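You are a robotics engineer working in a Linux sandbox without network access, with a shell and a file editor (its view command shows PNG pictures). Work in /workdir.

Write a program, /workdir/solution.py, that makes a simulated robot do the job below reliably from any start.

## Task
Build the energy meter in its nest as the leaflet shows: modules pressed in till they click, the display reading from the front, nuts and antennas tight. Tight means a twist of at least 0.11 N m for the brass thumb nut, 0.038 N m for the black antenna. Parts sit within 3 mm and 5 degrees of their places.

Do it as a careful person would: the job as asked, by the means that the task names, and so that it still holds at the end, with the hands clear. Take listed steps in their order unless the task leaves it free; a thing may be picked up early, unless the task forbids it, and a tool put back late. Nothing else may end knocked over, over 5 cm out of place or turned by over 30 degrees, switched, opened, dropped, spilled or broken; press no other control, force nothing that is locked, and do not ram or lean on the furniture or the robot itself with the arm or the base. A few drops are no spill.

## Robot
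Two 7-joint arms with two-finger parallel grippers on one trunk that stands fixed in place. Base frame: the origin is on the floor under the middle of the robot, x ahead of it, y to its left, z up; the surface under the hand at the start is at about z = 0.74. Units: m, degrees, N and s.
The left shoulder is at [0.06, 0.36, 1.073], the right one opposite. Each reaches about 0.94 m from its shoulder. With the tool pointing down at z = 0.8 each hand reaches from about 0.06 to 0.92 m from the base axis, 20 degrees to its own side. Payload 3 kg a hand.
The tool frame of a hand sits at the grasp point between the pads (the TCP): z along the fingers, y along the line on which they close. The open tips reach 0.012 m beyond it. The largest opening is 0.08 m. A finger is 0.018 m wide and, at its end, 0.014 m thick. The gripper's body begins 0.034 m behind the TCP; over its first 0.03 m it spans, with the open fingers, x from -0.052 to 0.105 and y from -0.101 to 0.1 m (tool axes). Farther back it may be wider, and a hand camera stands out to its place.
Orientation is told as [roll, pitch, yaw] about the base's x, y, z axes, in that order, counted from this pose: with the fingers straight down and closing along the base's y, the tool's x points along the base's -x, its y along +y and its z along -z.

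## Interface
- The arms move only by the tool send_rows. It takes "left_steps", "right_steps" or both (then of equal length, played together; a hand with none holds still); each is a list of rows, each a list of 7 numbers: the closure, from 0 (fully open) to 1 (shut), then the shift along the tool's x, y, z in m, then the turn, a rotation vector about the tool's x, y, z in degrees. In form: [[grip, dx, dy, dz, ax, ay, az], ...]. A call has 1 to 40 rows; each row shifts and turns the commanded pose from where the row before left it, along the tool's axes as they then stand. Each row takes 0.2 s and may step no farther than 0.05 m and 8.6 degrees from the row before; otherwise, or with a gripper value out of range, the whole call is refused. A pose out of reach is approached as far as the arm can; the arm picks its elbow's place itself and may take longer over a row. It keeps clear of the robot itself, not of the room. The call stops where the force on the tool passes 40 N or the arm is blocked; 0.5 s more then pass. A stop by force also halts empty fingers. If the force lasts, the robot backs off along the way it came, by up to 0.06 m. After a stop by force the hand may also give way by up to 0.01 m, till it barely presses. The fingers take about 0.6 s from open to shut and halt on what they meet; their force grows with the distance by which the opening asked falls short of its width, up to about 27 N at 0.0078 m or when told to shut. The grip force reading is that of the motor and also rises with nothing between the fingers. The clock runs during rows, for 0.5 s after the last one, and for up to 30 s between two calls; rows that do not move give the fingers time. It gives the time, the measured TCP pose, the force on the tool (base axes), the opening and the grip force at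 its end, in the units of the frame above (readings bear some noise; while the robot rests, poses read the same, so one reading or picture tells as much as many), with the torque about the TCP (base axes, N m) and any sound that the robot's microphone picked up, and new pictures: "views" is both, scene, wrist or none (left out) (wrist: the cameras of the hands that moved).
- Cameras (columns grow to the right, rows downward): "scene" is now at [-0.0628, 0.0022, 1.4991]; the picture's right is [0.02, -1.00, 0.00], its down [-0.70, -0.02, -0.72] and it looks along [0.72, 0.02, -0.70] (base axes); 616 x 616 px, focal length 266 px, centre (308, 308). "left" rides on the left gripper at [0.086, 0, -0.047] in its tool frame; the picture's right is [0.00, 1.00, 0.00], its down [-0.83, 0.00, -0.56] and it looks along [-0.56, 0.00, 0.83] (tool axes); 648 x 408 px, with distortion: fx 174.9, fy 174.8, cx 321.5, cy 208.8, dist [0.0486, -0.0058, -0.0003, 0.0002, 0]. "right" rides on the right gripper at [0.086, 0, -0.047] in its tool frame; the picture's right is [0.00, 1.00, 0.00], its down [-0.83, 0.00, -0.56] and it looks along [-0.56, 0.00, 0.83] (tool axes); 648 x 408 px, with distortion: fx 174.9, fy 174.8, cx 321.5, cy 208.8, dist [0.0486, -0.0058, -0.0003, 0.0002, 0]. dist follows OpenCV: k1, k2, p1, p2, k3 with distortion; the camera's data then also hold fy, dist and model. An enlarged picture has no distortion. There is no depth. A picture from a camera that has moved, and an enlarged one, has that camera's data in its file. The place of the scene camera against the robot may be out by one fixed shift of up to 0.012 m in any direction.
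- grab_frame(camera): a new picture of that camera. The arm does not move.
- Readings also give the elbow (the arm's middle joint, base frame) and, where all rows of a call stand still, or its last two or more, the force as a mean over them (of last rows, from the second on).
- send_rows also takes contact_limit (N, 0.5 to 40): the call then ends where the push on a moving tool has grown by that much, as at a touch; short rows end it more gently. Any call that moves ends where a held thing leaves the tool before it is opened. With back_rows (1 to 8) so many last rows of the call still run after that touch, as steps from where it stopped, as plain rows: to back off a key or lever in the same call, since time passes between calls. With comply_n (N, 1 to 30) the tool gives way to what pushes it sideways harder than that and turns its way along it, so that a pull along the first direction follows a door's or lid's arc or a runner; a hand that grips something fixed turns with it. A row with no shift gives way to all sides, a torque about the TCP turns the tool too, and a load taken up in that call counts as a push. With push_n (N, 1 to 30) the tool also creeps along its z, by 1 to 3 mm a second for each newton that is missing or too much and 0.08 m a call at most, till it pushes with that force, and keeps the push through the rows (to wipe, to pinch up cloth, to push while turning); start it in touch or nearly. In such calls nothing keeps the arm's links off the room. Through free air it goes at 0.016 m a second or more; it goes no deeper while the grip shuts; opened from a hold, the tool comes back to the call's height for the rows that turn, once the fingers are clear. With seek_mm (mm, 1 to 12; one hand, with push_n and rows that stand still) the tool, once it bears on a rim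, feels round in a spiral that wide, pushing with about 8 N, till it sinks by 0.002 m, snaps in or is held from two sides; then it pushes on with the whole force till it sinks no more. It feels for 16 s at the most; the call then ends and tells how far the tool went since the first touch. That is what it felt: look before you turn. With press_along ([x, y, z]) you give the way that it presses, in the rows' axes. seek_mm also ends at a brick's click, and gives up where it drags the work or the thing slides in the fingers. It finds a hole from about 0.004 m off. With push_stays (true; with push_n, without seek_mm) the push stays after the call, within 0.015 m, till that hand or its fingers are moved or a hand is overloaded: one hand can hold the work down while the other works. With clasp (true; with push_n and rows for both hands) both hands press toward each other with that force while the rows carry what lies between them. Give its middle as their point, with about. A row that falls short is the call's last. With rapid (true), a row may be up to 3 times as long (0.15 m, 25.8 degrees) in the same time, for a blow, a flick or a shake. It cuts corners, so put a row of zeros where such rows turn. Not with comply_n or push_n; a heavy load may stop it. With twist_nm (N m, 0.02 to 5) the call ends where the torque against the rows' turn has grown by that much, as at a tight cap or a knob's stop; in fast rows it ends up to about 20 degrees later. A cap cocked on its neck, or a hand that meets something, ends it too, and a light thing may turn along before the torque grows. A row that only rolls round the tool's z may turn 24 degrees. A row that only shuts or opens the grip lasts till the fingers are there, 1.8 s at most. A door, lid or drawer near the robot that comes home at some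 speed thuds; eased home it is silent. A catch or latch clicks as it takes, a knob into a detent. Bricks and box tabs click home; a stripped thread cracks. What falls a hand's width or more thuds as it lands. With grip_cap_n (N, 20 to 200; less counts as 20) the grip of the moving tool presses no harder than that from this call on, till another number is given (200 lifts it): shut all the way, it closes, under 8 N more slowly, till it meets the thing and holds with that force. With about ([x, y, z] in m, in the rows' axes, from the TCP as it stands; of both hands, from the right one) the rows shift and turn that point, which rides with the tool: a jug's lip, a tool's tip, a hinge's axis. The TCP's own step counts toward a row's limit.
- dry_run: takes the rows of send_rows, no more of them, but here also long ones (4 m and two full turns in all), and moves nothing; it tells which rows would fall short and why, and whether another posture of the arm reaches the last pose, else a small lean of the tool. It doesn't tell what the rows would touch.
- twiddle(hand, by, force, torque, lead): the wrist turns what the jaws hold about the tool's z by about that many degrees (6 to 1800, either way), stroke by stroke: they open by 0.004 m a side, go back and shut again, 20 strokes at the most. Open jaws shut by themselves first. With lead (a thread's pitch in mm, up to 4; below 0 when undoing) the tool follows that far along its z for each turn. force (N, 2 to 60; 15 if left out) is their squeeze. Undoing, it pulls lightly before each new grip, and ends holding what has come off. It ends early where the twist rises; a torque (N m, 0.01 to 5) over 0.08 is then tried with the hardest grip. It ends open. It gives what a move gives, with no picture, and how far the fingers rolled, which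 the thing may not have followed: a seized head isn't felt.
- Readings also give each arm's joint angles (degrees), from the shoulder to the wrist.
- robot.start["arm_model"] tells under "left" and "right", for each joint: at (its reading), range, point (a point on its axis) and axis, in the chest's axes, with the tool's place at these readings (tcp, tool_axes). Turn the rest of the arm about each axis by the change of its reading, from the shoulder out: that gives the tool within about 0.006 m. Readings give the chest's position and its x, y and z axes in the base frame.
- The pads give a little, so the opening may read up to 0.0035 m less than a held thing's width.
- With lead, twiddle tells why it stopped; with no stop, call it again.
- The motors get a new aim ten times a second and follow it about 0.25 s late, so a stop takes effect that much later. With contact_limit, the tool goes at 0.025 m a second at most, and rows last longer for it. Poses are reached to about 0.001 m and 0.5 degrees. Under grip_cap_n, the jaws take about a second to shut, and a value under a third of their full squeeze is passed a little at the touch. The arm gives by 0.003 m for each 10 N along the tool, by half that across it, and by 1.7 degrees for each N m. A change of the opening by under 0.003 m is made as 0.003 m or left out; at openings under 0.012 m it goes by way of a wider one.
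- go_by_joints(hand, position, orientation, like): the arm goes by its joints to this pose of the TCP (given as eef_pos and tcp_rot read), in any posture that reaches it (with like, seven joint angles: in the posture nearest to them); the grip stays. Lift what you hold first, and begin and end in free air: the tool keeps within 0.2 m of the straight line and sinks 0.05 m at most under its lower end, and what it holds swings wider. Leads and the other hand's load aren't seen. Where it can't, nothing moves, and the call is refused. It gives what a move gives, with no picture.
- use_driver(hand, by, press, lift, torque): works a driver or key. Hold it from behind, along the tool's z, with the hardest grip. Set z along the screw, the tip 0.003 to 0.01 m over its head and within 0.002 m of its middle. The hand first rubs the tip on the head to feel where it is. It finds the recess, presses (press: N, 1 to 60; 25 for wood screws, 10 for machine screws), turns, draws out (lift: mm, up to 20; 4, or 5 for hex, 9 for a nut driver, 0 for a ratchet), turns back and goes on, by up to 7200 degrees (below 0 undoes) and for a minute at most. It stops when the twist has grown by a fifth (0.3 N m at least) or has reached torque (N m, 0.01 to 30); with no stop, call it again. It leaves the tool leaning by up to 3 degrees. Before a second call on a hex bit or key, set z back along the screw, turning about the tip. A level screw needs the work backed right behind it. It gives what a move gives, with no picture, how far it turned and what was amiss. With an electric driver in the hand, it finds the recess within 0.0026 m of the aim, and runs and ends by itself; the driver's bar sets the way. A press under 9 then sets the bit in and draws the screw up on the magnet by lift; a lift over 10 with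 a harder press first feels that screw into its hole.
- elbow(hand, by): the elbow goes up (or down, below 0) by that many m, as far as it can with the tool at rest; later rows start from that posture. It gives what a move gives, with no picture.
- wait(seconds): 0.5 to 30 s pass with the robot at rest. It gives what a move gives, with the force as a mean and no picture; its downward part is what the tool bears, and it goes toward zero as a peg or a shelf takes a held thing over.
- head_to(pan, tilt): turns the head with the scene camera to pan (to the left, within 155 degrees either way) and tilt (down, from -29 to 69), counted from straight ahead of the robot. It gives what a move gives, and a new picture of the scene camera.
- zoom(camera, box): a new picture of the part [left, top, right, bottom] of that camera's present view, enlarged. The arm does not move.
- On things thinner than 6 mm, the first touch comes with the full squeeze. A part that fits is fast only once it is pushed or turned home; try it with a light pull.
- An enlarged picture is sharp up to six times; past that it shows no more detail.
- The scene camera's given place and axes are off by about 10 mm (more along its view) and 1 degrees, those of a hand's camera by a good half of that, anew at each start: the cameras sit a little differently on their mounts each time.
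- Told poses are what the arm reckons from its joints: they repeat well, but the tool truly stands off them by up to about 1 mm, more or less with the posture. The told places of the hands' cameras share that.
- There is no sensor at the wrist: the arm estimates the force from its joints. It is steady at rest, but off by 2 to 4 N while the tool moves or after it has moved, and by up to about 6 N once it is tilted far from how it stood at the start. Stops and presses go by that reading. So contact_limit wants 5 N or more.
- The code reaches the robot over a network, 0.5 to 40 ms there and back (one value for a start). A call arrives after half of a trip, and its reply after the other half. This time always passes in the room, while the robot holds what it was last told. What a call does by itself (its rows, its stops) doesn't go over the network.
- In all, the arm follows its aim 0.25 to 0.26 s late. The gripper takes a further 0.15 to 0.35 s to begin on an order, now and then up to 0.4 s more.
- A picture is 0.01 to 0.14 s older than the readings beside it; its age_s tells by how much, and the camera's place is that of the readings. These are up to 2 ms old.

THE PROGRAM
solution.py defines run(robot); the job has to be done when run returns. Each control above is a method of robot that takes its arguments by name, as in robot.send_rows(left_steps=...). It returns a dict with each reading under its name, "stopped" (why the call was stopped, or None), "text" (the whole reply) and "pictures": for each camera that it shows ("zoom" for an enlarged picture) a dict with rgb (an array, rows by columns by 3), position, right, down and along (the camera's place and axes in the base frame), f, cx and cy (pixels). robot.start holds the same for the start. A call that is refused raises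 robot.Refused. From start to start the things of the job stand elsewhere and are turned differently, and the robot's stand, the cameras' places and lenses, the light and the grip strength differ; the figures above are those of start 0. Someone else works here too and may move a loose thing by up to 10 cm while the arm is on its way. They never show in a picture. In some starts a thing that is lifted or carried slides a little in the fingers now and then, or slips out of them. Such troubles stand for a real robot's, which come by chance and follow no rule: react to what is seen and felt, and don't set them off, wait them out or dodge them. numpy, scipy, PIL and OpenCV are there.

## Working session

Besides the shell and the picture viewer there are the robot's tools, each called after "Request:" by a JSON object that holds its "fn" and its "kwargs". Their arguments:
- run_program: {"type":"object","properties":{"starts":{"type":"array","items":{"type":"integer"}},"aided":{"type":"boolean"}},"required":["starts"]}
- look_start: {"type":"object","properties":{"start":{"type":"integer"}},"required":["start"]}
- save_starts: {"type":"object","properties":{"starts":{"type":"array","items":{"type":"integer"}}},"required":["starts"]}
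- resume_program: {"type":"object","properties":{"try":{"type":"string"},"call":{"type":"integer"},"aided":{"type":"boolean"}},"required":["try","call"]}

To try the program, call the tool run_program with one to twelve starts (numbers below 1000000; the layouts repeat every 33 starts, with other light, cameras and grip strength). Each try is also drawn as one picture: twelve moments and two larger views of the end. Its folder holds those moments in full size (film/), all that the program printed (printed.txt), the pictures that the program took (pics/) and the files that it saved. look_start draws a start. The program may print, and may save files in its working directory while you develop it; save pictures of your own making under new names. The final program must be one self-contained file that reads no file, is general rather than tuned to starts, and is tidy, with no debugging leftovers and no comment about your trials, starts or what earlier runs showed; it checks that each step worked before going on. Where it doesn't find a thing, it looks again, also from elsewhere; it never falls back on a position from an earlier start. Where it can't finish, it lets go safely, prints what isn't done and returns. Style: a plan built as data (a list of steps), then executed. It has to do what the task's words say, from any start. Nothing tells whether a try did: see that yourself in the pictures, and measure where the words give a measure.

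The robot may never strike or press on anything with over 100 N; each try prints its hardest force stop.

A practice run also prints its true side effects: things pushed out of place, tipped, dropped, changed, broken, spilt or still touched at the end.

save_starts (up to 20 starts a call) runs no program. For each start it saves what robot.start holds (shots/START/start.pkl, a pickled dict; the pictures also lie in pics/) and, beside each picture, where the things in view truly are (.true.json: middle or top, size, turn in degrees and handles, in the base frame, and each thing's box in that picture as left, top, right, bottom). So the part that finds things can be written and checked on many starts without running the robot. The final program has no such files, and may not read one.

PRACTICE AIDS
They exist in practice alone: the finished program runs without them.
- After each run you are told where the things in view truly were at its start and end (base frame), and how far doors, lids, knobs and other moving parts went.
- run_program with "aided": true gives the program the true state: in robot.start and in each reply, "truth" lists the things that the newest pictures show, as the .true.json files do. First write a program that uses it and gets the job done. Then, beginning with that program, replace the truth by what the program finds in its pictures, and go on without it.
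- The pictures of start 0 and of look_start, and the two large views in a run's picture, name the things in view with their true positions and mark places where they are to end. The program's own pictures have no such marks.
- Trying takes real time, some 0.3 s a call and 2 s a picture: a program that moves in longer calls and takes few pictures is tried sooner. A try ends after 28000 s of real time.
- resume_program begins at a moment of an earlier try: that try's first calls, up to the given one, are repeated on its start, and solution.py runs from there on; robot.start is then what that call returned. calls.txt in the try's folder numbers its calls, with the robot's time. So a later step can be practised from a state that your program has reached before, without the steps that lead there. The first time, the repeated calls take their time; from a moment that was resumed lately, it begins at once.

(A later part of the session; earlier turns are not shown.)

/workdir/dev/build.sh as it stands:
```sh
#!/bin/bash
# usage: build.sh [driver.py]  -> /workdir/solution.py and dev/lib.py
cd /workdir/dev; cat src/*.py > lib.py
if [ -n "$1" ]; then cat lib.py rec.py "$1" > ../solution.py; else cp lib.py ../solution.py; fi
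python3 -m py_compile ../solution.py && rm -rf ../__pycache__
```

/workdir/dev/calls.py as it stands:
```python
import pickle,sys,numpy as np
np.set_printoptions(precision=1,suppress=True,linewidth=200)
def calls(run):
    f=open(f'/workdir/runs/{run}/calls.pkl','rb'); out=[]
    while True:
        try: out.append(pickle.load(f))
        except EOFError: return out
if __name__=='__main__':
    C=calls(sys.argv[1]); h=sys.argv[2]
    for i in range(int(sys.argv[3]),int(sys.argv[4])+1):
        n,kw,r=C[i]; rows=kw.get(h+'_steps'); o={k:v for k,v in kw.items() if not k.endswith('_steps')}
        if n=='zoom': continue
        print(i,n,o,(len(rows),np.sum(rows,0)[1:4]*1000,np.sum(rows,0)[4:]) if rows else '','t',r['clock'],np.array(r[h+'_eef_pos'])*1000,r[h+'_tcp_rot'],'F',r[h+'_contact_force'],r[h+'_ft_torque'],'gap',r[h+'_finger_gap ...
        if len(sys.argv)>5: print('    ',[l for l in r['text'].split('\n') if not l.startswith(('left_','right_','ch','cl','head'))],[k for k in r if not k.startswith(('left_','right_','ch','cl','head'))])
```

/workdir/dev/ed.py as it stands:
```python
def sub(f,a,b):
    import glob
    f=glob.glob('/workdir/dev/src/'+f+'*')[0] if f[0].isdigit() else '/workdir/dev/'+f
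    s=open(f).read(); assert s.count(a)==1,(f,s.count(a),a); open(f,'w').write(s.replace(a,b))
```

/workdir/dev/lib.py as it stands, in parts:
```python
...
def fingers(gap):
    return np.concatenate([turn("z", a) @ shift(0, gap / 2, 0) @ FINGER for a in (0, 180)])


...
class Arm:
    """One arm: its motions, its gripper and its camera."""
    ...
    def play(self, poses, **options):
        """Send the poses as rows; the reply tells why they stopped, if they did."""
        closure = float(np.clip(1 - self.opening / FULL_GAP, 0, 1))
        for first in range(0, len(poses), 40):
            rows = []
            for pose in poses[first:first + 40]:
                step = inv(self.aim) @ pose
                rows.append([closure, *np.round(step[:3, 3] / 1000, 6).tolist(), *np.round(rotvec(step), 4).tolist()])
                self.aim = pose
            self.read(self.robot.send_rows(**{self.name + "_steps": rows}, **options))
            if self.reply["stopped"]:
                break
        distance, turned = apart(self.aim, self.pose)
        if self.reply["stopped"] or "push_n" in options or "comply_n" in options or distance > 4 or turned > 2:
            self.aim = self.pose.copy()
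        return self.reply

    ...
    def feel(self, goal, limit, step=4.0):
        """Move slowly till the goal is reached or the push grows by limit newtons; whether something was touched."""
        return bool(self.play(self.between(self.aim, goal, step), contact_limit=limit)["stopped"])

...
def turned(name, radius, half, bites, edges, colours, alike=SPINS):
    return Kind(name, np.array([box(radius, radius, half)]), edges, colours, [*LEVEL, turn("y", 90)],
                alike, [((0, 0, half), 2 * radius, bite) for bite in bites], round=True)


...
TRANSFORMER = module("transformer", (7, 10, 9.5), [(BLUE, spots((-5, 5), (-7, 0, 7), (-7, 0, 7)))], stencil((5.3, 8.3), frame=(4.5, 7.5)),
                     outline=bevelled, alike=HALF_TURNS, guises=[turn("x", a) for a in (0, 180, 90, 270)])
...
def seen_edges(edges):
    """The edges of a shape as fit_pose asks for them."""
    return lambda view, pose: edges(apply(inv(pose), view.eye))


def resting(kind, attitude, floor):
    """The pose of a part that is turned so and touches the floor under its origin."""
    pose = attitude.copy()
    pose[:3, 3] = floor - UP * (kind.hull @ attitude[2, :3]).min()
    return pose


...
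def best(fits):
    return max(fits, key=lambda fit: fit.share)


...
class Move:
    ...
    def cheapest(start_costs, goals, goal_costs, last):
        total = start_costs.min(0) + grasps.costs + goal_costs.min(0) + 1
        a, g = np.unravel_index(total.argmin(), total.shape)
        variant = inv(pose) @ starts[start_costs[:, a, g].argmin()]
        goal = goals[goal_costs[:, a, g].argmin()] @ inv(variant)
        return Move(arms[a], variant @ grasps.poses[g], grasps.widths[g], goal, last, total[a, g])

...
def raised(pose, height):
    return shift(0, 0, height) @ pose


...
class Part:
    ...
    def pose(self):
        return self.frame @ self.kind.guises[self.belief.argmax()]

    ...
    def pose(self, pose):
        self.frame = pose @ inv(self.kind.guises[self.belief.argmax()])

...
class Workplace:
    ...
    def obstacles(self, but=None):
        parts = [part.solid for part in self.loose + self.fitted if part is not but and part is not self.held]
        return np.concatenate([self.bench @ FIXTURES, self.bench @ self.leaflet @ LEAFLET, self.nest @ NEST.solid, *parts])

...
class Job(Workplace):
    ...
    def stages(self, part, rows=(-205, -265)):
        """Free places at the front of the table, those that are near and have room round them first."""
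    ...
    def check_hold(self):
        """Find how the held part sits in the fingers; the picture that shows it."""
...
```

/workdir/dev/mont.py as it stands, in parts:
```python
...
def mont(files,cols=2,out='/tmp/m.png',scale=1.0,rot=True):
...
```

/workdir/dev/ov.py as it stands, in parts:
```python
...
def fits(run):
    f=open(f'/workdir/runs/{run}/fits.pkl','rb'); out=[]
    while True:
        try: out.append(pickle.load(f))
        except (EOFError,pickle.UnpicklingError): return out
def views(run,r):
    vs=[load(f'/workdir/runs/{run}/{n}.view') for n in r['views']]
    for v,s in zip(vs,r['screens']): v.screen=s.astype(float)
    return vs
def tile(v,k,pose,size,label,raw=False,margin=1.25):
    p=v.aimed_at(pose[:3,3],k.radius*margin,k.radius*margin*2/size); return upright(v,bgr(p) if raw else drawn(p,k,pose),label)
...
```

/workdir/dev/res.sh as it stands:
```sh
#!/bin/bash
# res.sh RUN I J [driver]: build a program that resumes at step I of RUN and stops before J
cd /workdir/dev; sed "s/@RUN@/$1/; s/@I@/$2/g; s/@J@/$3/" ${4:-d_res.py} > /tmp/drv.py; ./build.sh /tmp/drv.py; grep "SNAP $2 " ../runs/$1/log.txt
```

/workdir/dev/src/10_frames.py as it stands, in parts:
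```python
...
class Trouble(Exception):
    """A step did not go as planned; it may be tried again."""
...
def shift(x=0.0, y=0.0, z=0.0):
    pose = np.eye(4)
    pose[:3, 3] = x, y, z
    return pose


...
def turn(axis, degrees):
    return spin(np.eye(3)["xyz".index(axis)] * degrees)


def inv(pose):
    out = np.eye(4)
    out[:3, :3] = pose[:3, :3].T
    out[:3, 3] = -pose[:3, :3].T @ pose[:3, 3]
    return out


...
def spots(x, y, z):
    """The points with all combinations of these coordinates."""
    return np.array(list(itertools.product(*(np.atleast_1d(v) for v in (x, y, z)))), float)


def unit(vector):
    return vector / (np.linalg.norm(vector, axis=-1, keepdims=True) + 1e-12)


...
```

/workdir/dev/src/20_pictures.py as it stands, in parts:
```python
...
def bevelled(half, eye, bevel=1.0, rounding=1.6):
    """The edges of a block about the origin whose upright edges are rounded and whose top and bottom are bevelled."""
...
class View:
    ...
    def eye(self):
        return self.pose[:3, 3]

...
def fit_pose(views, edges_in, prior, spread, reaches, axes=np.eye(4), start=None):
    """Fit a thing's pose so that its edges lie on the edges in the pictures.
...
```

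View /tmp/m.png

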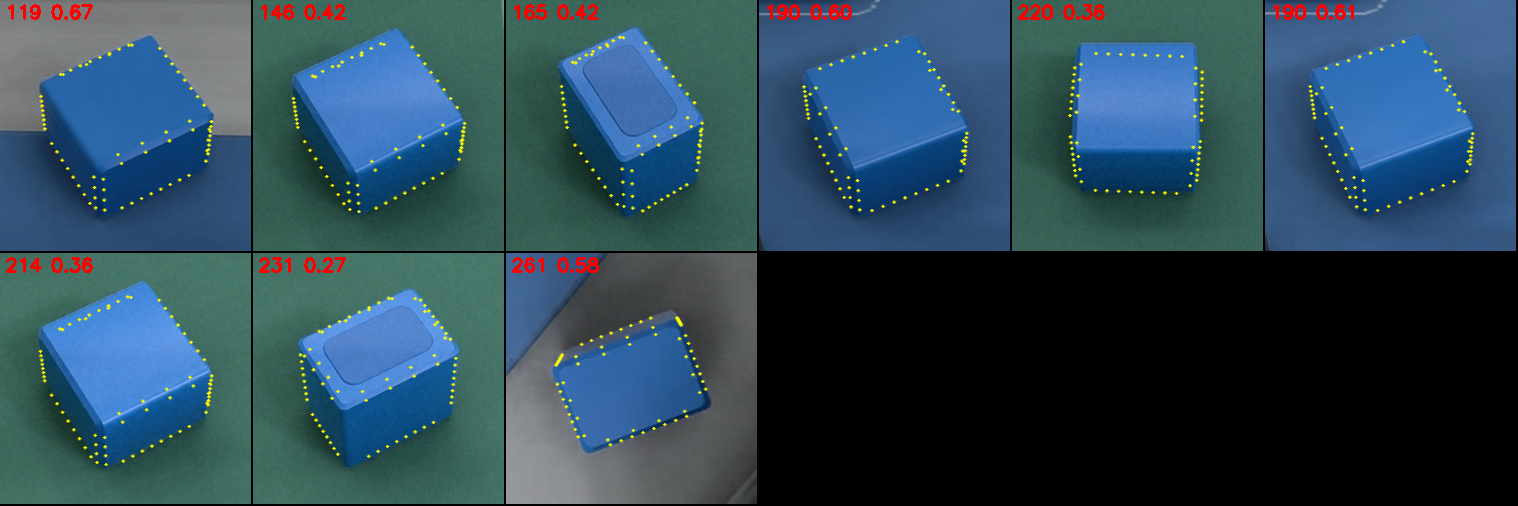

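```bash
cd /workdir/dev; cat > t_sz.py <<'E'
from ov import *
ims=[]
for run,n in [('013_start0',146),('013_start0',165),('013_start0',190),('017_start0',264)]:
    r=[r for r in fits(run) if r['n']==n and r['kind']=='TRANSFORMER'][0]; v=views(run,r)[0]; k=TRANSFORMER
    p=r['pose'] if n!=264 else shift(545.3,-374.9,749.4)@turn('z',60.8)
    out=[]
    for g in ([np.eye(4),turn('x',90)]):
      for d in (-6,0,6):
        q=shift(*unit(v.eye-p[:3,3])*d)@p@g
        f=fit_pose([v],seen_edges(k.edges),q,[9,9,9,.05,.05,5],(2.5,2,1.5,1,.6,.4,.4)); out.append(f)
    print(n,v.eye-p[:3,3],[('%.2f'%f.share,f.pose[2,3].round(1)) for f in out]); f=best(out)
    ims.append(tile(v,k,f.pose,480,'%d %.2f'%(n,f.share),margin=1.1))
mont(ims,4,rot=False,scale=.8)
E
./p t_sz.py
```

```text
146 [-79.26  -1.5  126.73] [('0.92', np.float64(748.8)), ('0.92', np.float64(748.9)), ('0.89', np.float64(748.9)), ('0.75', np.float64(744.9)), ('0.65', np.float64(747.7)), ('0.65', np.float64(747.9))]
165 [-76.88  -2.27 126.55] [('0.75', np.float64(752.5)), ('0.74', np.float64(752.8)), ('0.71', np.float64(752.9)), ('0.78', np.float64(751.1)), ('0.78', np.float64(751.2)), ('0.79', np.float64(751.3))]
190 [-88.74  -3.89 127.53] [('0.81', np.float64(756.5)), ('0.82', np.float64(756.5)), ('0.79', np.float64(756.6)), ('0.67', np.float64(750.8)), ('0.62', np.float64(756.4)), ('0.62', np.float64(756.7))]
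264 [ 49.92 -23.63 145.74] [('0.91', np.float64(751.6)), ('0.91', np.float64(751.6)), ('0.90', np.float64(751.7)), ('0.68', np.float64(749.6)), ('0.66', np.float64(750.6)), ('0.59', np.float64(755.0))]
```

View /tmp/m.png

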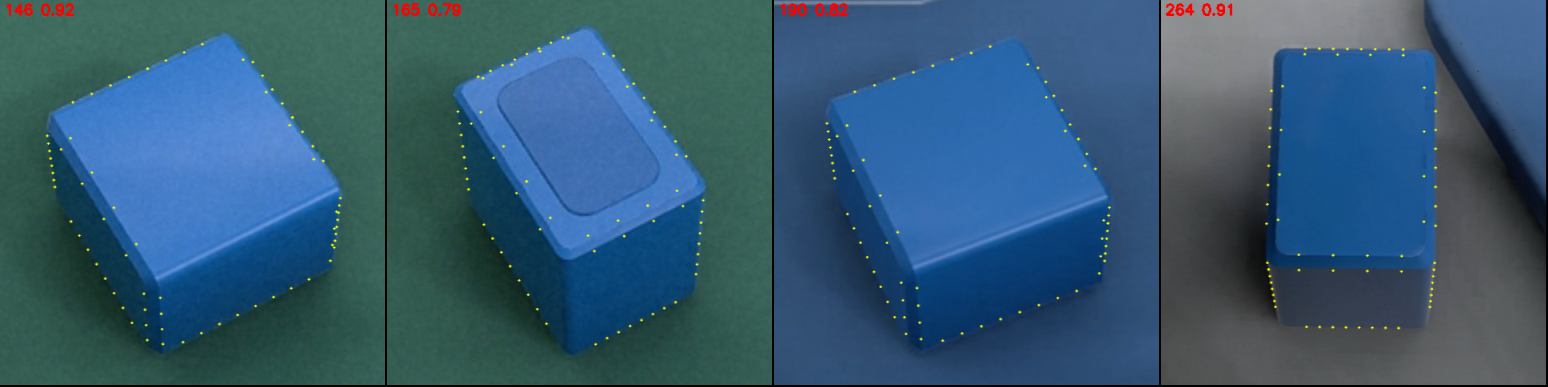

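```bash
cd /workdir/dev; cat > t_sz2.py <<'E'
from ov import *
data=[]
for run,ns in [('013_start0',(119,122,125,128,131,146,150,165,168,190,193,196,202,205)),('017_start0',(261,264,267))]:
  for r in fits(run):
    if r['n'] in ns and r['kind']=='TRANSFORMER':
        v=views(run,r)[0]; p=r['pose'] if run[2]=='3' else shift(545.3,-374.9,749.4)@turn('z',60.8)
        z={119:755,146:747,165:749.5,190:755,261:749.5}; z=z[max(k for k in z if k<=r['n'])]
        c=[fit_pose([v],seen_edges(TRANSFORMER.edges),shift(*s)@p@g,[9,9,9,.05,.05,5],(2,1.5,1,.6,.4,.4)) for g in (np.eye(4),turn('x',90)) for s in spots((-1,1),(-1,1),1)]
        if r['n'] in(165,168,261,264,267): c=[f for f in c if abs(f.pose[2,2])>.9]
        data.append((r['n'],v,best(c).pose,z))
for b in (0.6,0.8,1.0):
  for ro in (0.8,1.2,1.6,2.0):
    e=lambda eye: bevelled((7,10,9.5),eye,b,ro); S=[];Z=[]
    for n,v,p,z in data:
        f=fit_pose([v],seen_edges(e),p,[9,9,9,.05,.05,5],(.6,.4,.3,.2,.2)); S.append(f.share); Z.append(f.pose[2,3]-z)
    print(b,ro,'%.3f'%np.mean(S),'%.2f %.2f'%(np.median(Z),np.std(Z)),np.round(Z,1))
E
./p t_sz2.py
```

```text
0.6 0.8 0.790 0.02 0.91 [-0.6  2.9 -0.5 -0.4  2.  -0.3 -0.7 -0.1  0.6  0.   0.3 -0.1 -0.5  0.7  0.2  0.4  0.4]
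0.6 1.2 0.831 0.20 1.17 [-0.2  3.6 -0.6 -0.3  3.4  0.2 -0.5 -0.   0.5  0.3  0.2 -0.3  1.   0.8  0.   0.4  0.4]
0.6 1.6 0.763 0.47 1.24 [-0.4  4.2 -0.5 -0.3  3.3  0.5 -0.6  0.9  0.5  0.5  0.2 -0.3  1.   0.8  0.   0.5  0.4]
0.6 2.0 0.753 0.41 1.09 [-0.5  3.3 -0.5 -0.4  3.1  0.8 -0.6  0.5  0.6  0.6  0.3 -0.4  1.  -0.2  0.1  0.4  0.4]
0.8 0.8 0.799 0.71 0.84 [-0.1  2.9  0.2  0.6  2.4  0.3 -0.7  0.8  1.1  1.2  0.6  0.3  1.5  0.7  0.7  0.7  0.9]
0.8 1.2 0.815 0.77 1.06 [ 0.5  4.3  0.7  0.6  3.   0.8 -0.4  0.7  1.1  0.7  0.8  0.5  1.1  2.   0.7  1.3  0.9]
0.8 1.6 0.800 0.96 1.06 [ 0.9  4.2  0.4  1.   3.2  0.6 -0.5  1.4  0.9  1.   1.4  0.   1.4  1.   0.7  1.2  0.8]
0.8 2.0 0.767 0.87 1.02 [ 0.6  3.7  0.8  0.7  3.4  0.7 -0.5  1.8  0.9  1.2  0.5  0.1  1.4  1.3  0.7  1.2  0.9]
1.0 0.8 0.663 1.15 1.00 [ 1.4  3.3  0.8  1.5  3.8  1.  -0.4  1.5  0.9  1.2  0.6  0.1  1.5  1.   0.9  2.1  1.2]
1.0 1.2 0.716 1.25 0.95 [ 1.   3.7  1.   1.5  3.2  1.3 -0.4  1.6  0.9  1.5  0.9 -0.   1.2  1.7  0.9  1.8  1.2]
1.0 1.6 0.732 1.52 1.31 [ 1.5  5.   1.2  1.4  4.4  1.9 -0.4  1.7  0.8  1.6  1.1 -0.1  2.   2.   0.8  2.3  1.1]
1.0 2.0 0.699 1.84 1.12 [ 2.   4.3  1.7  1.8  3.7  2.3 -0.4  1.8  0.9  1.9  1.9 -0.2  2.2  1.6  1.   2.2  1.2]
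```

```bash
cd /workdir/dev; ./p - <<'E'
from ed import sub
sub('20','bevel=1.0, rounding=1.6','bevel=0.65, rounding=1.2')
sub('60','''    """A part is taken by an arm whose tool stands at grasp in the part's frame, and brought to the goal."""''',
'''    """A part is taken by an arm whose tool stands at grasp in the part's frame, and brought to the goal.

    In a rough move it is not known how exactly the part sits in the fingers.
    """''')
sub('60','''    cost: float


def plan_move''','''    cost: float
    rough: bool = False


def plan_move''')
sub('60','''    move = min(moves, key=lambda move: move.cost)
    if move.cost == np.inf:
        raise Trouble(f"no hand gets at the {kind.name}")
    return move
''','''    return min(moves, key=lambda move: move.cost)


def plan_rough_move(arms, kind, pose, stages, obstacles):
    """A move for a part whose faces no hand gets at: it is taken by its corners, as if it were round, and brought to a stage."""
    hull = kind.hull @ pose[:3, :3].T
    proxy = turned(kind.name, np.hypot(*hull.T[:2]).max(), hull[:, 2].max(), (8,), None, None)
    frame = shift(*pose[:3, 3])
    move = min((plan_move(arms, proxy, frame, resting(proxy, np.eye(4), floor), False, [], obstacles) for floor in stages),
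               key=lambda move: move.cost)
    if move.cost == np.inf:
        raise Trouble(f"no hand gets at the {kind.name}")
    return replace(move, grasp=inv(pose) @ frame @ move.grasp, goal=move.goal @ inv(frame) @ pose, last=False, rough=True)
''')
sub('60','''    moves = [cheapest(start_costs, targets, target_costs, True)]
    for floor in stages:
''','''    moves = [cheapest(start_costs, targets, target_costs, True)]
    for floor in stages if start_costs.min() < np.inf else ():
''')
sub('80','''            move = plan_move(self.arms, part.kind, part.pose, target, fitting, self.stages(part)[:4], self.obstacles(part))
''','''            stages, obstacles = self.stages(part)[:4], self.obstacles(part)
            move = plan_move(self.arms, part.kind, part.pose, target, fitting, stages, obstacles)
            if move.cost == np.inf:
                move = plan_rough_move(self.arms, part.kind, part.pose, stages[:2], obstacles)
''')
sub('80','''        return -4.5 < self.move.arm.gap - self.move.width < 2
''','''        return self.move.arm.gap > 3
''')
sub('80','''        self.check_hold()
        arm.feel(raised(goal''','''        if not self.move.rough:
            self.check_hold()
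        arm.feel(raised(goal''')
E
./res.sh 015_start0 6 21 d_exp.py
```

```text
 254  366s SNAP 6 call 254
```

Request:
{"fn": "resume_program", "kwargs": {"try": "015_start0", "call": 254}}

```text
start 0: the program ran to its end; ended at 1629 s after 402 calls; force stops 0; side effects: none; picture: runs/018_start0/film.png
truly, at the start (base frame, m): green power board middle [0.735, 0.22, 0.765], turned -90.0 degrees; purple logic board middle [0.599, 0.212, 0.76], turned 33.0 degrees; white meter cover middle [0.505, 0.0, 0.753], turned 59.0 degrees; cream spacer middle [0.473, -0.211, 0.752], turned -94.0 degrees; cream spacer middle [0.835, -0.285, 0.752], turned 55.0 degrees; cream spacer middle [0.674, -0.352, 0.76], turned -150.0 degrees; cream spacer middle [0.714, -0.331, 0.76], turned -146.0 degrees; black supply module middle [0.747, -0.175, 0.756], turned -90.0 degrees; blue transformer middle [0.781, 0.034, 0.755], turned 16.0 degrees; blue transformer middle [0.545, -0.375, 0.749], turned -119.0 degrees; blue transformer middle [0.635, -0.286, 0.755], turned 115.0 degrees; display module middle [0.674, -0.176, 0.754], turned -54.0 degrees; brown radio module middle [0.68, -0.265, 0.754], turned -90.0 degrees; brass thumb nut middle [0.56, -0.165, 0.754], turned -90.0 degrees; brass thumb nut middle [0.56, -0.217, 0.754], turned -90.0 degrees; brass thumb nut middle [0.56, -0.269, 0.754], turned -90.0 degrees
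truly, at the end (base frame, m): green power board middle [0.647, -0.01, 0.77], turned -90.0 degrees; purple logic board middle [0.647, -0.011, 0.794], turned -90.0 degrees; white meter cover middle [0.646, 0.004, 0.798], turned -90.0 degrees; cream spacer middle [0.667, 0.07, 0.775], turned -65.0 degrees; cream spacer middle [0.625, -0.06, 0.776], turned -75.0 degrees; black supply module middle [0.646, 0.044, 0.772], turned -90.0 degrees; blue transformer middle [0.646, 0.012, 0.773], turned 90.0 degrees; blue transformer middle [0.647, -0.036, 0.773], turned 90.0 degrees; blue transformer middle [0.647, -0.012, 0.773], turned 90.0 degrees; display module middle [0.647, 0.037, 0.796], turned -90.0 degrees; brown radio module middle [0.647, -0.033, 0.796], turned -90.0 degrees; brass thumb nut middle [0.667, -0.06, 0.813], turned -73.0 degrees; brass thumb nut middle [0.584, -0.229, 0.754], turned -43.0 degrees; black antenna middle [0.327, 0.289, 0.778], turned -165.0 degrees; black antenna middle [0.325, 0.11, 0.778], turned 41.0 degrees; meter base middle [0.646, -0.01, 0.781], turned -90.0 degrees
```

```bash
cd /workdir/dev; ./lg 018_start0 400 "  mark\|refine\|elbow\|SNAP" | sed 's/stopped in row/row/; s/ (\(left\|right\) hand)//; s/send_rows //; s/contact_limit/cl/' | cut -c1-260 | head -120
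```

```text
 257    9s    . go_by_joints {'hand': 'right', 'position': [0.38, -0.48, 1.0], 'orientation': [0, 0, 0], 'like': [15, -30, 0, 158, 0, 52, 15]} [ 380.4 -479.7  999.9] F [0.9, -0.1, -0.8] gap 25.2 
 257    9s STEP 6 press transformer
 261   17s   locate transformer 0.74 [ 545.4 -374.9  749.3] y60.9 t0.0 off [3.98 0.17 0.07]
 267   30s   plan 0s left [ 545.4 -375.   736.7] [  60.8   -0.  -180. ] > [645.3 -36.6 785.2] [-89.9  -0.1  -0. ] w 20.0 last True cost inf
 267   31s   plan 1s right [ 545.4 -371.   758.4] [90. 35.  0.] > [ 383.5 -249.4  757.9] [15. 35.  0.] w 24.413898387557822 last True cost 1.5
 267   32s   plan 1s right [ 545.4 -371.   758.4] [90. 35.  0.] > [ 383.6 -189.4  757.9] [15. 35.  0.] w 24.413898387557822 last True cost 1.5
 278   56s    . {'cl': 6} [ 384.3 -190.   758.6] F [-0.2, -2.0, 1.7] gap 23.2 row 13: touch
 285   69s   locate transformer 0.42 [ 379.7 -192.7  749.3] y166.2 t0.0 off [-0.58 -2.14 -0.13]
 285   83s   plan 14s right [ 381.7 -184.2  759.3] [76.2 55.  -0. ] > [ 444.8 -139.2  758.4] [120. -35.   0.] w 14.000000000000002 last False cost 5.7
 298  123s   hold transformer [ 440.1 -131.9  768. ] y29.8 t89.1 moved [ 0.94 -0.01  0.66] [ 0.02 -1.02 -0.01]
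 299  126s    . {'cl': 6} [ 445.2 -138.9  760. ] F [-0.2, -0.7, -1.3] gap 13.4 row 12: touch
 305  141s   locate transformer 0.55 [ 439.5 -131.8  749.7] y29.2 t90.0 off [-0.24 -1.27 -0.48]
 305  145s   plan 4s right [ 435.2 -124.2  759.7] [119.2  55.   -0. ] > [ 444.8 -139.2  757.9] [120. -35.   0.] w 14.000000000000002 last False cost 3.5
 319  177s   hold transformer [ 439.9 -131.4  767.4] y30.1 t1.0 moved [ 0.81 -0.01  0.69] [-0.01 -1.16  0.  ]
 320  181s    . {'cl': 6} [ 444.3 -138.9  759.2] F [0.7, 0.1, -1.1] gap 13.4 row 12: touch
 326  196s   locate transformer 0.43 [ 438.1 -131.9  749.3] y30.0 t0.0 off [-1.28 -1.23 -0.64]
 326  197s   plan 0s left [ 438.1 -131.9  762.3] [30. -0. -0.] > [645.3 -36.6 785.2] [-89.9  -0.1  -0. ] w 20.0 last True cost 1.2
 338  217s   hold transformer [644.9 -36.7 781.1] y-90.0 t0.4 moved [-0.01 -0.36 -0.22] [-0.08 -0.48  0.03]
 339  218s   fit present POWER 0.90 [645.9  -9.9 763.1] y-90.0 t0.1 moved [ 0.58  0.71 -0.29] [ 0.01 -0.   -0.15]
 341  220s home [646.  -35.5 785. ] [-89.9   0.6   0. ] off (1.2, 0, 0)
 344  226s    . {'cl': 7} [646.6 -35.  788.5] F [-0.5, -0.1, -1.4] gap 19.3 row 7: touch
 345  229s touch [-0.37 -0.03  3.64] [-2.9  1.   0.5]
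 346  239s    . {'push_n': 25} [646.4 -35.9 786. ] F [-14.0, 7.9, 24.6] gap 19.3 heard: snap
 346  239s pushed [-0.77 -0.43  1.04] [-14.    7.9  24.6] snap
 348  244s backed [-0.87 -0.33  1.04] [-2.9 -0.7 -0.3]
 350  247s STEP 7 lay spacer
 353  252s   locate spacer 0.69 [ 472.8 -211.6  752. ] y0.0 t0.0 off [ 2.31 -0.51  0.25]
 353  254s   plan 2s left [ 472.8 -211.6  763. ] [15.  0.  0.] > [666.   69.2 785.7] [44.9  0.  -0. ] w 12.0 last True cost 1.5
 364  276s   hold spacer [666.   69.5 829.6] y29.9 t0.3 moved [-0.13 -0.03  0.01] [-0.01 -0.08  0.  ]
 365  278s   fit present NEST 0.69 [645.6 -10.7 756.7] y-90.0 t0.0 moved [0.62 0.05 0.01] [-0.01  0.01  0.06]
 368  285s    . {'cl': 10} [666.7  69.6 832.2] F [0.4, -0.4, -0.3] gap 10.6 
 369  292s    . {'cl': 10} [666.6  69.5 785.7] F [-1.2, 1.7, 2.1] gap 10.6 
 372  301s STEP 8 lay spacer
 378  310s   locate spacer 0.63 [ 714.1 -331.2  759.9] y-0.0 t0.0 off [ 4.21 -0.02  0.23]
 378  311s   plan 2s right [ 714.1 -331.2  770.9] [-90.  -0.   0.] > [624.   69.2 785.7] [134.9  -0.   -0. ] w 12.0 last True cost 1.2
 390  341s   hold spacer [624.   69.7 832.5] y-135.4 t0.4 moved [-0.67  0.11 -0.91] [-0.01  0.23  0.  ]
 391  342s   fit present NEST 0.66 [646.2 -10.4 756.1] y-90.4 t0.0 moved [ 1.22  0.41 -0.59] [-0.04  0.   -0.33]
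 394  345s   hold spacer [626.   69.9 830.6] y-135.4 t0.4 moved [-0.04  0.01  0.  ] [-0.04 -0.04  0.  ]
 395  346s   fit present NEST 0.62 [646.3 -11.  756.4] y-90.2 t0.0 moved [ 1.4  -0.19 -0.28] [-0.02  0.01 -0.17]
 398  352s    . {'cl': 10} [625.2  69.5 833.1] F [-0.5, 1.7, -0.1] gap 11.2 
 399  361s    . {'cl': 10} [625.3  69.3 786.6] F [-1.1, -0.1, 4.7] gap 11.2 
 402  371s STEP 9 lay spacer
 405  377s   locate spacer 0.58 [ 834.2 -285.2  752. ] y-0.0 t0.0 off [3.7  0.54 0.28]
 405  378s   plan 1s right [ 834.2 -285.2  766. ] [15.  0.  0.] > [665.9 -60.8 788.7] [89.9  0.  -0. ] w 12.0 last True cost 1.5
 416  396s   hold spacer [665.8 -61.1 830.6] y74.9 t0.3 moved [-0.21 -0.25 -0.25] [-0.    0.13  0.  ]
 417  397s   fit present NEST 0.83 [645.9 -10.3 756.3] y-90.0 t0.0 moved [ 0.99  0.46 -0.37] [-0.01 -0.02  0.05]
 420  402s    . {'cl': 10} [666.1 -60.2 835.2] F [0.8, -0.8, 0.9] gap 11.2 
 421  407s    . {'cl': 10} [666.9 -59.8 789.2] F [-0.4, -2.5, 4.7] gap 11.2 
 424  416s STEP 10 lay spacer
 427  419s   locate spacer 0.69 [ 674.5 -352.1  759.9] y-0.0 t0.0 off [4.4  0.08 0.24]
 427  423s   plan 5s right [ 674.5 -346.2  769.8] [90. 24. -0.] > [ 444.8 -187.6  761.5] [30. 24.  0.] w 12.0 last False cost 2.6
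 438  439s   hold spacer [ 439.5 -190.4  771. ] y-59.6 t1.0 moved [-0.02  0.12 -0.18] [-0.01  0.85 -0.  ]
 439  443s    . {'cl': 6} [ 444.4 -187.3  761.3] F [-0.9, -1.4, 3.3] gap 10.9 
 444  448s   locate spacer 0.66 [ 439.3 -190.2  752. ] y-0.0 t0.0 off [-0.38  0.01  0.1 ]
 444  450s   plan 2s left [ 439.3 -190.2  763. ] [135.  -0.  -0.] > [623.9 -60.8 785.7] [-90.1  -0.    0. ] w 12.0 last True cost 1.5
 457  480s   hold spacer [623.6 -61.  829.5] y134.6 t0.1 moved [-0.06 -0.31 -0.05] [-0.02  0.08  0.  ]
 458  481s   fit present NEST 0.98 [645.2 -11.  756.8] y-90.1 t0.0 moved [ 0.25 -0.21  0.07] [-0.   -0.01 -0.03]
 461  485s    . {'cl': 10} [624.2 -60.9 830.8] F [0.0, 0.1, 0.1] gap 10.9 
 462  491s    . {'cl': 10} [624.3 -61.5 785.1] F [-1.5, 1.1, 5.6] gap 10.9 
 465  500s STEP 11 lay logic board
 469  505s   locate logic board 0.38 [599.3 211.1 755.4] y32.6 t4.5 off [-3.91 -3.47  8.96]
 469  505s   plan 0s left [586.7 202.3 764. ] [32.6 -2.5 -3.7] > [645.    4.2 797.5] [-90.1  -0.    0. ] w 56.0 last True cost 1.8
 481  526s   hold logic board [644.7 -10.  819.9] y-90.0 t0.1 moved [ 0.07 -0.11 -0.1 ] [ 0.09 -0.12 -0.19]
 482  527s   fit present NEST 1.00 [645.  -11.1 756.7] y-90.1 t0.0 moved [-0.   -0.29  0.  ] [0.   0.   0.01]
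 485  531s    . {'cl': 10} [645.4   3.9 820.8] F [0.7, 0.4, 0.3] gap 54.9 
 486  534s    . {'cl': 10} [645.9   3.6 797.6] F [-0.8, -0.9, 2.7] gap 54.9 
 489  540s STEP 12 press display
 494  547s   locate display 0.79 [ 673.8 -175.5  754.5] y125.7 t0.0 off [3.22 0.96 0.27]
 494  548s   plan 0s right [ 673.8 -175.5  767.5] [125.7   0.    0. ] > [645.7  36.5 807.7] [90.   0.1  0.2] w 26.0 last True cost 1.3
 506  568s   hold display [646.   36.9 803.5] y-89.9 t0.7 moved [-0.08  0.17 -0.67] [-0.01  0.68  0.04]
 507  569s   fit present LOGIC 0.88 [646.2 -10.6 789.5] y-89.9 t0.2 moved [0.35 0.94 0.63] [0.01 0.01 0.13]
 509  571s home [645.7  37.6 807.8] [90.1 -0.5  0.3] off (0, 0, 0)
 512  579s    . {'cl': 7} [646.5  37.8 809.9] F [-0.9, -0.6, 0.5] gap 25.2 row 9: touch
 513  582s touch [0.88 0.24 2.1 ] [-0.9 -0.7  0.2]
 514  594s    . {'push_n': 25} [646.7  38.9 808.8] F [-8.1, -5.7, 24.2] gap 25.2 heard: snap
 514  594s pushed [0.98 1.34 1.  ] [-8.1 -5.7 24.2] snap
 516  601s backed [0.68 0.64 0.9 ] [-0.6 -1.2  4.6]
 518  605s STEP 13 press radio module
 521  610s   locate radio module 0.65 [ 680.3 -264.5  753.8] y90.2 t0.0 off [ 4.75  0.22 -0.06]
 521  611s   plan 0s right [ 680.3 -264.5  766.5] [90.2  0.   0. ] > [645.8 -33.5 807.2] [90.   0.1  0.2] w 22.0 last True cost 1.4
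 532  629s   hold radio module [645.6 -33.6 803.4] y-89.9 t1.9 moved [-0.17 -0.29  0.06] [-0.01  1.85 -0.05]
 533  629s   fit present LOGIC 0.78 [646.6 -10.8 789.8] y-90.0 t0.2 moved [0.78 0.68 0.96] [ 0.06 -0.    0.  ]
 535  631s home [646.4 -33.2 808. ] [90.  -1.8  0.3] off (0, 0, 0)
 538  637s    . {'cl': 7} [646.  -32.9 809.1] F [-0.7, -1.4, 1.9] gap 21.0 
 539  640s touch [-0.49  0.21  1.01] [-0.7 -1.4  2.3]
 540  668s    . {'push_n': 25} [646.6 -32.4 807.3] F [-11.1, -6.9, 26.1] gap 21.0 heard: snap
 540  668s pushed [ 0.21  0.81 -0.69] [-11.1  -6.9  26.1] snap
 542  683s backed [ 0.21  0.81 -0.19] [-0.7 -2.   0.7]
 544  688s STEP 14 lay cover
 547  692s   locate cover 0.64 [502.8  -0.3 763. ] y59.0 t3.5 off [-2.08  0.14  5.3 ]
 547  692s   plan 0s left [502.6  -0.5 768. ] [59.  -3.4  0.6] > [645.    4.2 811.3] [-90.1  -0.    0. ] w 56 last True cost 1.4
 561  723s   hold cover [644.9   4.4 836.6] y-90.1 t0.2 moved [-0.03 -0.11  0.02] [ 0.01 -0.06 -0.09]
 562  723s   fit present NEST 1.00 [645.  -10.8 756.7] y-90.1 t0.0 moved [-0.   -0.03  0.  ] [0.   0.   0.01]
 565  728s    . {'cl': 10} [645.3   4.4 832.1] F [0.1, 0.2, -0.5] gap 55.4 
 566  735s    . {'cl': 10} [644.9   4.1 811. ] F [1.0, 1.1, 2.1] gap 55.4 
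 569  752s STEP 15 screw thumb nut
 572  758s   locate thumb nut 0.63 [ 559.7 -165.7  754.3] y-0.0 t0.0 off [ 1.41 -0.95  0.06]
 572  759s   plan 1s left [ 559.7 -165.7  765.3] [-75.  -0.   0.] > [666.   69.2 823.8] [-165.1   -0.    -0. ] w 18.0 last True cost 1.2
 584  790s   hold thumb nut [666.3  69.6 823.9] y-90.0 t1.1 moved [0.54 0.02 0.9 ] [0.01 1.25 0.  ]
 585  791s   fit present NEST 0.90 [645.7 -10.1 757. ] y-90.1 t0.0 moved [0.71 0.73 0.33] [-0.02 -0.01 -0.06]
 588  803s    . {'cl': 5} [667.3  69.8 830.4] F [0.0, 0.5, 1.4] gap 16.2 row 11: touch
 590  979s    . twiddle {'hand': 'left', 'by': 1080, 'force': 15, 'torque': 0.14300000000000002, 'lead': 0.8} [665.8  69.7 830.1] F [0.9, 0.0, -0.2] gap 27.2 fingers rolled: 970.0|strokes: 6
 591 1171s    . twiddle {'hand': 'left', 'by': 1080, 'force': 15, 'torque': 0.14300000000000002, 'lead': 0.8} [666.   69.1 829.9] F [0.5, -1.5, 0.0] gap 26.0 fingers rolled: 910.0|strokes: 6
 592 1280s    . twiddle {'hand': 'left', 'by': 1080, 'force': 15, 'torque': 0.14300000000000002, 'lead': 0.8} [666.   69.5 829.7] F [0.1, 0.1, 0.7] gap 26.0 fingers rolled: 300.0|strokes: 4|stopped: the twist at the wrist rose to the torque asked for
 594 1283s STEP 16 screw thumb nut
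 597 1290s   locate thumb nut 0.70 [ 559.8 -217.6  754.1] y-0.0 t0.0 off [ 1.72 -0.41 -0.11]
 597 1291s   plan 1s left [ 559.8 -217.6  765.1] [-75.  -0.   0.] > [624.   69.2 823.8] [59.9  0.  -0. ] w 18.0 last True cost 1.3
 608 1318s   hold thumb nut [624.3  69.8 825.7] y134.8 t1.2 moved [ 0.   -0.24 -0.27] [-0.01 -1.13 -0.  ]
 609 1319s   fit present NEST 0.70 [645.  -10.4 756.7] y-90.1 t0.0 moved [-0.    0.36  0.  ] [-0.    0.01  0.02]
 612 1330s    . {'cl': 5} [623.9  70.2 828.3] F [1.1, 0.5, 0.4] gap 16.2 row 11: touch
 614 1474s    . twiddle {'hand': 'left', 'by': 1080, 'force': 15, 'torque': 0.14300000000000002, 'lead': 0.8} [623.9  70.1 827.5] F [-1.2, 0.0, -0.6] gap 26.3 fingers rolled: 1080.0|strokes: 7
 615 1642s    . twiddle {'hand': 'left', 'by': 1080, 'force': 15, 'torque': 0.14300000000000002, 'lead': 0.8} [623.6  70.4 828.1] F [-0.3, -0.1, -1.5] gap 27.2 fingers rolled: 1030.0|strokes: 7
 616 1693s    . twiddle {'hand': 'left', 'by': 1080, 'force': 15, 'torque': 0.14300000000000002, 'lead': 0.8} [623.6  69.9 827.8] F [0.7, 0.6, -0.7] gap 26.0 fingers rolled: 64.0|strokes: 3|stopped: the twist at the wrist rose to the torque asked for
 618 1696s STEP 17 screw thumb nut
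 622 1705s   locate thumb nut 0.68 [ 559.8 -268.7  754.4] y-0.0 t0.0 off [1.78 1.   0.16]
 622 1706s   plan 1s right [ 559.8 -268.7  765.4] [165.   0.  -0.] > [665.9 -60.8 823.8] [-165.1   -0.    -0. ] w 18.0 last True cost 1.4
 634 1734s   hold thumb nut [665.5 -60.7 824.5] y29.9 t0.4 moved [-0.03  0.08 -0.23] [ 0.   -0.23 -0.  ]
 635 1734s   fit present NEST 0.63 [645.3 -10.8 756.6] y-90.0 t0.0 moved [ 0.38 -0.03 -0.11] [0.01 0.   0.08]
 638 1746s    . {'cl': 5} [665.3 -60.3 828.2] F [0.7, 1.7, 0.4] gap 16.2 row 9: touch
 640 1897s    . twiddle {'hand': 'right', 'by': 1080, 'force': 15, 'torque': 0.14300000000000002, 'lead': 0.8} [666.7 -59.8 825.6] F [-0.6, -1.5, -0.8] gap 26.3 fingers rolled: 1080.0|strokes: 7
```

```bash
cd /workdir/dev; ./lg 018_start0 400 "  mark\|refine\|elbow\|SNAP" | sed 's/stopped in row/row/; s/ (\(left\|right\) hand)//; s/send_rows //; s/contact_limit/cl/' | cut -c1-260 | tail -n +121; grep SNAP ../runs/018_start0/log.txt | tr -s ' ' | cut -d' ' -f5,7 | tr '\n' ';'; grep -n twiddle ../runs/018_start0/calls.txt | cut -c1-200; cat ../runs/018_start0/printed.txt | tail -5
```

```text
 641 2066s    . twiddle {'hand': 'right', 'by': 1080, 'force': 15, 'torque': 0.14300000000000002, 'lead': 0.8} [666.8 -59.8 822.4] F [-0.4, -0.7, -0.6] gap 26.3 fingers rolled: 1010.0|strokes: 7
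 642 2116s    . twiddle {'hand': 'right', 'by': 1080, 'force': 15, 'torque': 0.14300000000000002, 'lead': 0.8} [667.7 -59.8 822.4] F [-0.3, 0.3, -0.5] gap 26.3 fingers rolled: 64.0|strokes: 3|stopped: the twist at the wrist rose to the torque asked for
 644 2119s STEP 18 screw thumb nut
 647 2123s   locate thumb nut 0.72 [ 560.3 -321.   754.4] y0.0 t0.0 off [2.48 0.36 0.17]
 647 2124s   plan 1s right [ 560.3 -321.   765.4] [-90.   0.  -0.] > [623.9 -60.8 823.8] [89.9  0.  -0. ] w 18.0 last True cost 1.4
 656 2143s    . {} [ 586.6 -211.7  850. ] F [-0.7, -1.9, -0.6] gap 0.0 row 15: the held thing left the tool
 656 2143s ~~~~~~~~~~~~~~~~~~~~~~~^^^^^^
<run_path>.Trouble: the right arm was stopped: row 15: the held thing left the tool; the commanded pose is now the measured one

6 257;7 350;8 372;9 402;10 424;11 465;12 489;13 518;14 544;15 569;16 594;17 618;18 644;590:590 1148.0 s twiddle
591:591 1207.8 s twiddle
592:592 1242.5 s twiddle
614:614 1337.4 s twiddle
615:615 1399.0 s twiddle
616:616 1421.7 s twiddle
640:640 1521.5 s twiddle
641:641 1582.8 s twiddle
642:642 1605.1 s twiddle
```

View /workdir/runs/018_start0/film.png

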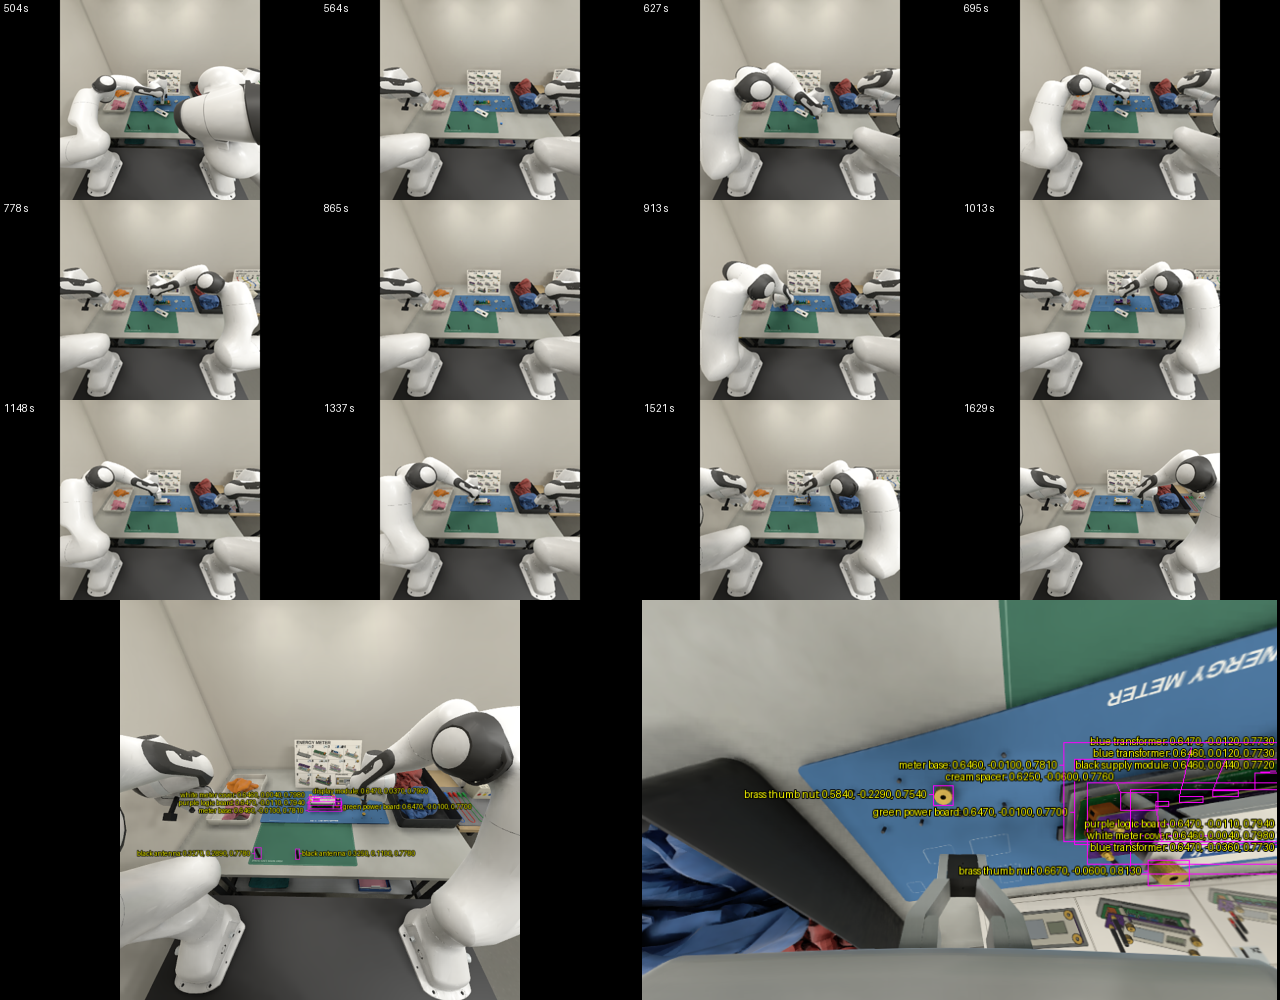

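```bash
cd /workdir/dev
./p - <<'E'
from calls import *
C=calls('018_start0')
for i,(n,kw,r) in enumerate(C):
    if n=='twiddle' and i+254 in (590,592): print(i+254,{k:v for k,v in r.items() if not k.startswith(('right','chest','head','text','left_joint','left_elbow'))})
    if i+254==656: print(r['text'][-700:])
E
./p ov.py 018_start0 4 380 NUT 572-609 raw
```

```text
590 {'stopped': None, 'clock': 1148.0, 'left_eef_pos': [0.6658, 0.0697, 0.8301], 'left_tcp_rot': [0.5, -0.2, 124.1], 'left_contact_force': [0.9, 0.0, -0.2], 'left_mean force': [0.82, -0.04, -0.25], 'left_ft_torque': [0.01, 0.18, -0.07], 'left_finger_gap': 0.0272, 'left_grasp_force': 0.0, 'fingers rolled': 970.0, 'strokes': 6, 'pictures': {}}
592 {'stopped': 'the twist at the wrist rose to the torque asked for', 'clock': 1242.5, 'left_eef_pos': [0.666, 0.0695, 0.8297], 'left_tcp_rot': [-0.1, -0.3, -148.3], 'left_contact_force': [0.1, 0.1, 0.7], 'left_mean force': [0.17, 0.14, 0.73], 'left_ft_torque': [0.13, 0.12, 0.04], 'left_finger_gap': 0.026, 'left_grasp_force': 0.0, 'fingers rolled': 300.0, 'strokes': 4, 'pictures': {}}
 [-35.5, -32.9, 15.7, 160.8, 10.9, 51.3, -29.2]
left_elbow: [-0.0121, 0.2811, 1.3811]
right_eef_pos: [0.5866, -0.2117, 0.85]
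right_tcp_rot: [-0.1, 0.1, -14.5]
right_contact_force: [-0.7, -1.9, -0.6]
right_ft_torque: [0.04, -0.06, 0.04]
right_finger_gap: 0.0
right_grasp_force: 20.0
right_joint angles: [15.7, 20.4, 0.1, 127.9, -0.1, 31.8, 30.3]
right_elbow: [0.2409, -0.309, 1.3401]
right joints allow a turn about the tool's z of: [130.0, -280.0]
chest position: [-0.0002, 0.0001, 1.0731]
chest axes: [[1.0, 0.0, 0.0001], [0.0, 1.0, -0.0001], [-0.0001, 0.0001, 1.0]]
head pan, tilt: [1.2, 44.3]
stopped in row 15 (right hand): the held thing left the tool; the commanded pose is now the measured one
6
```

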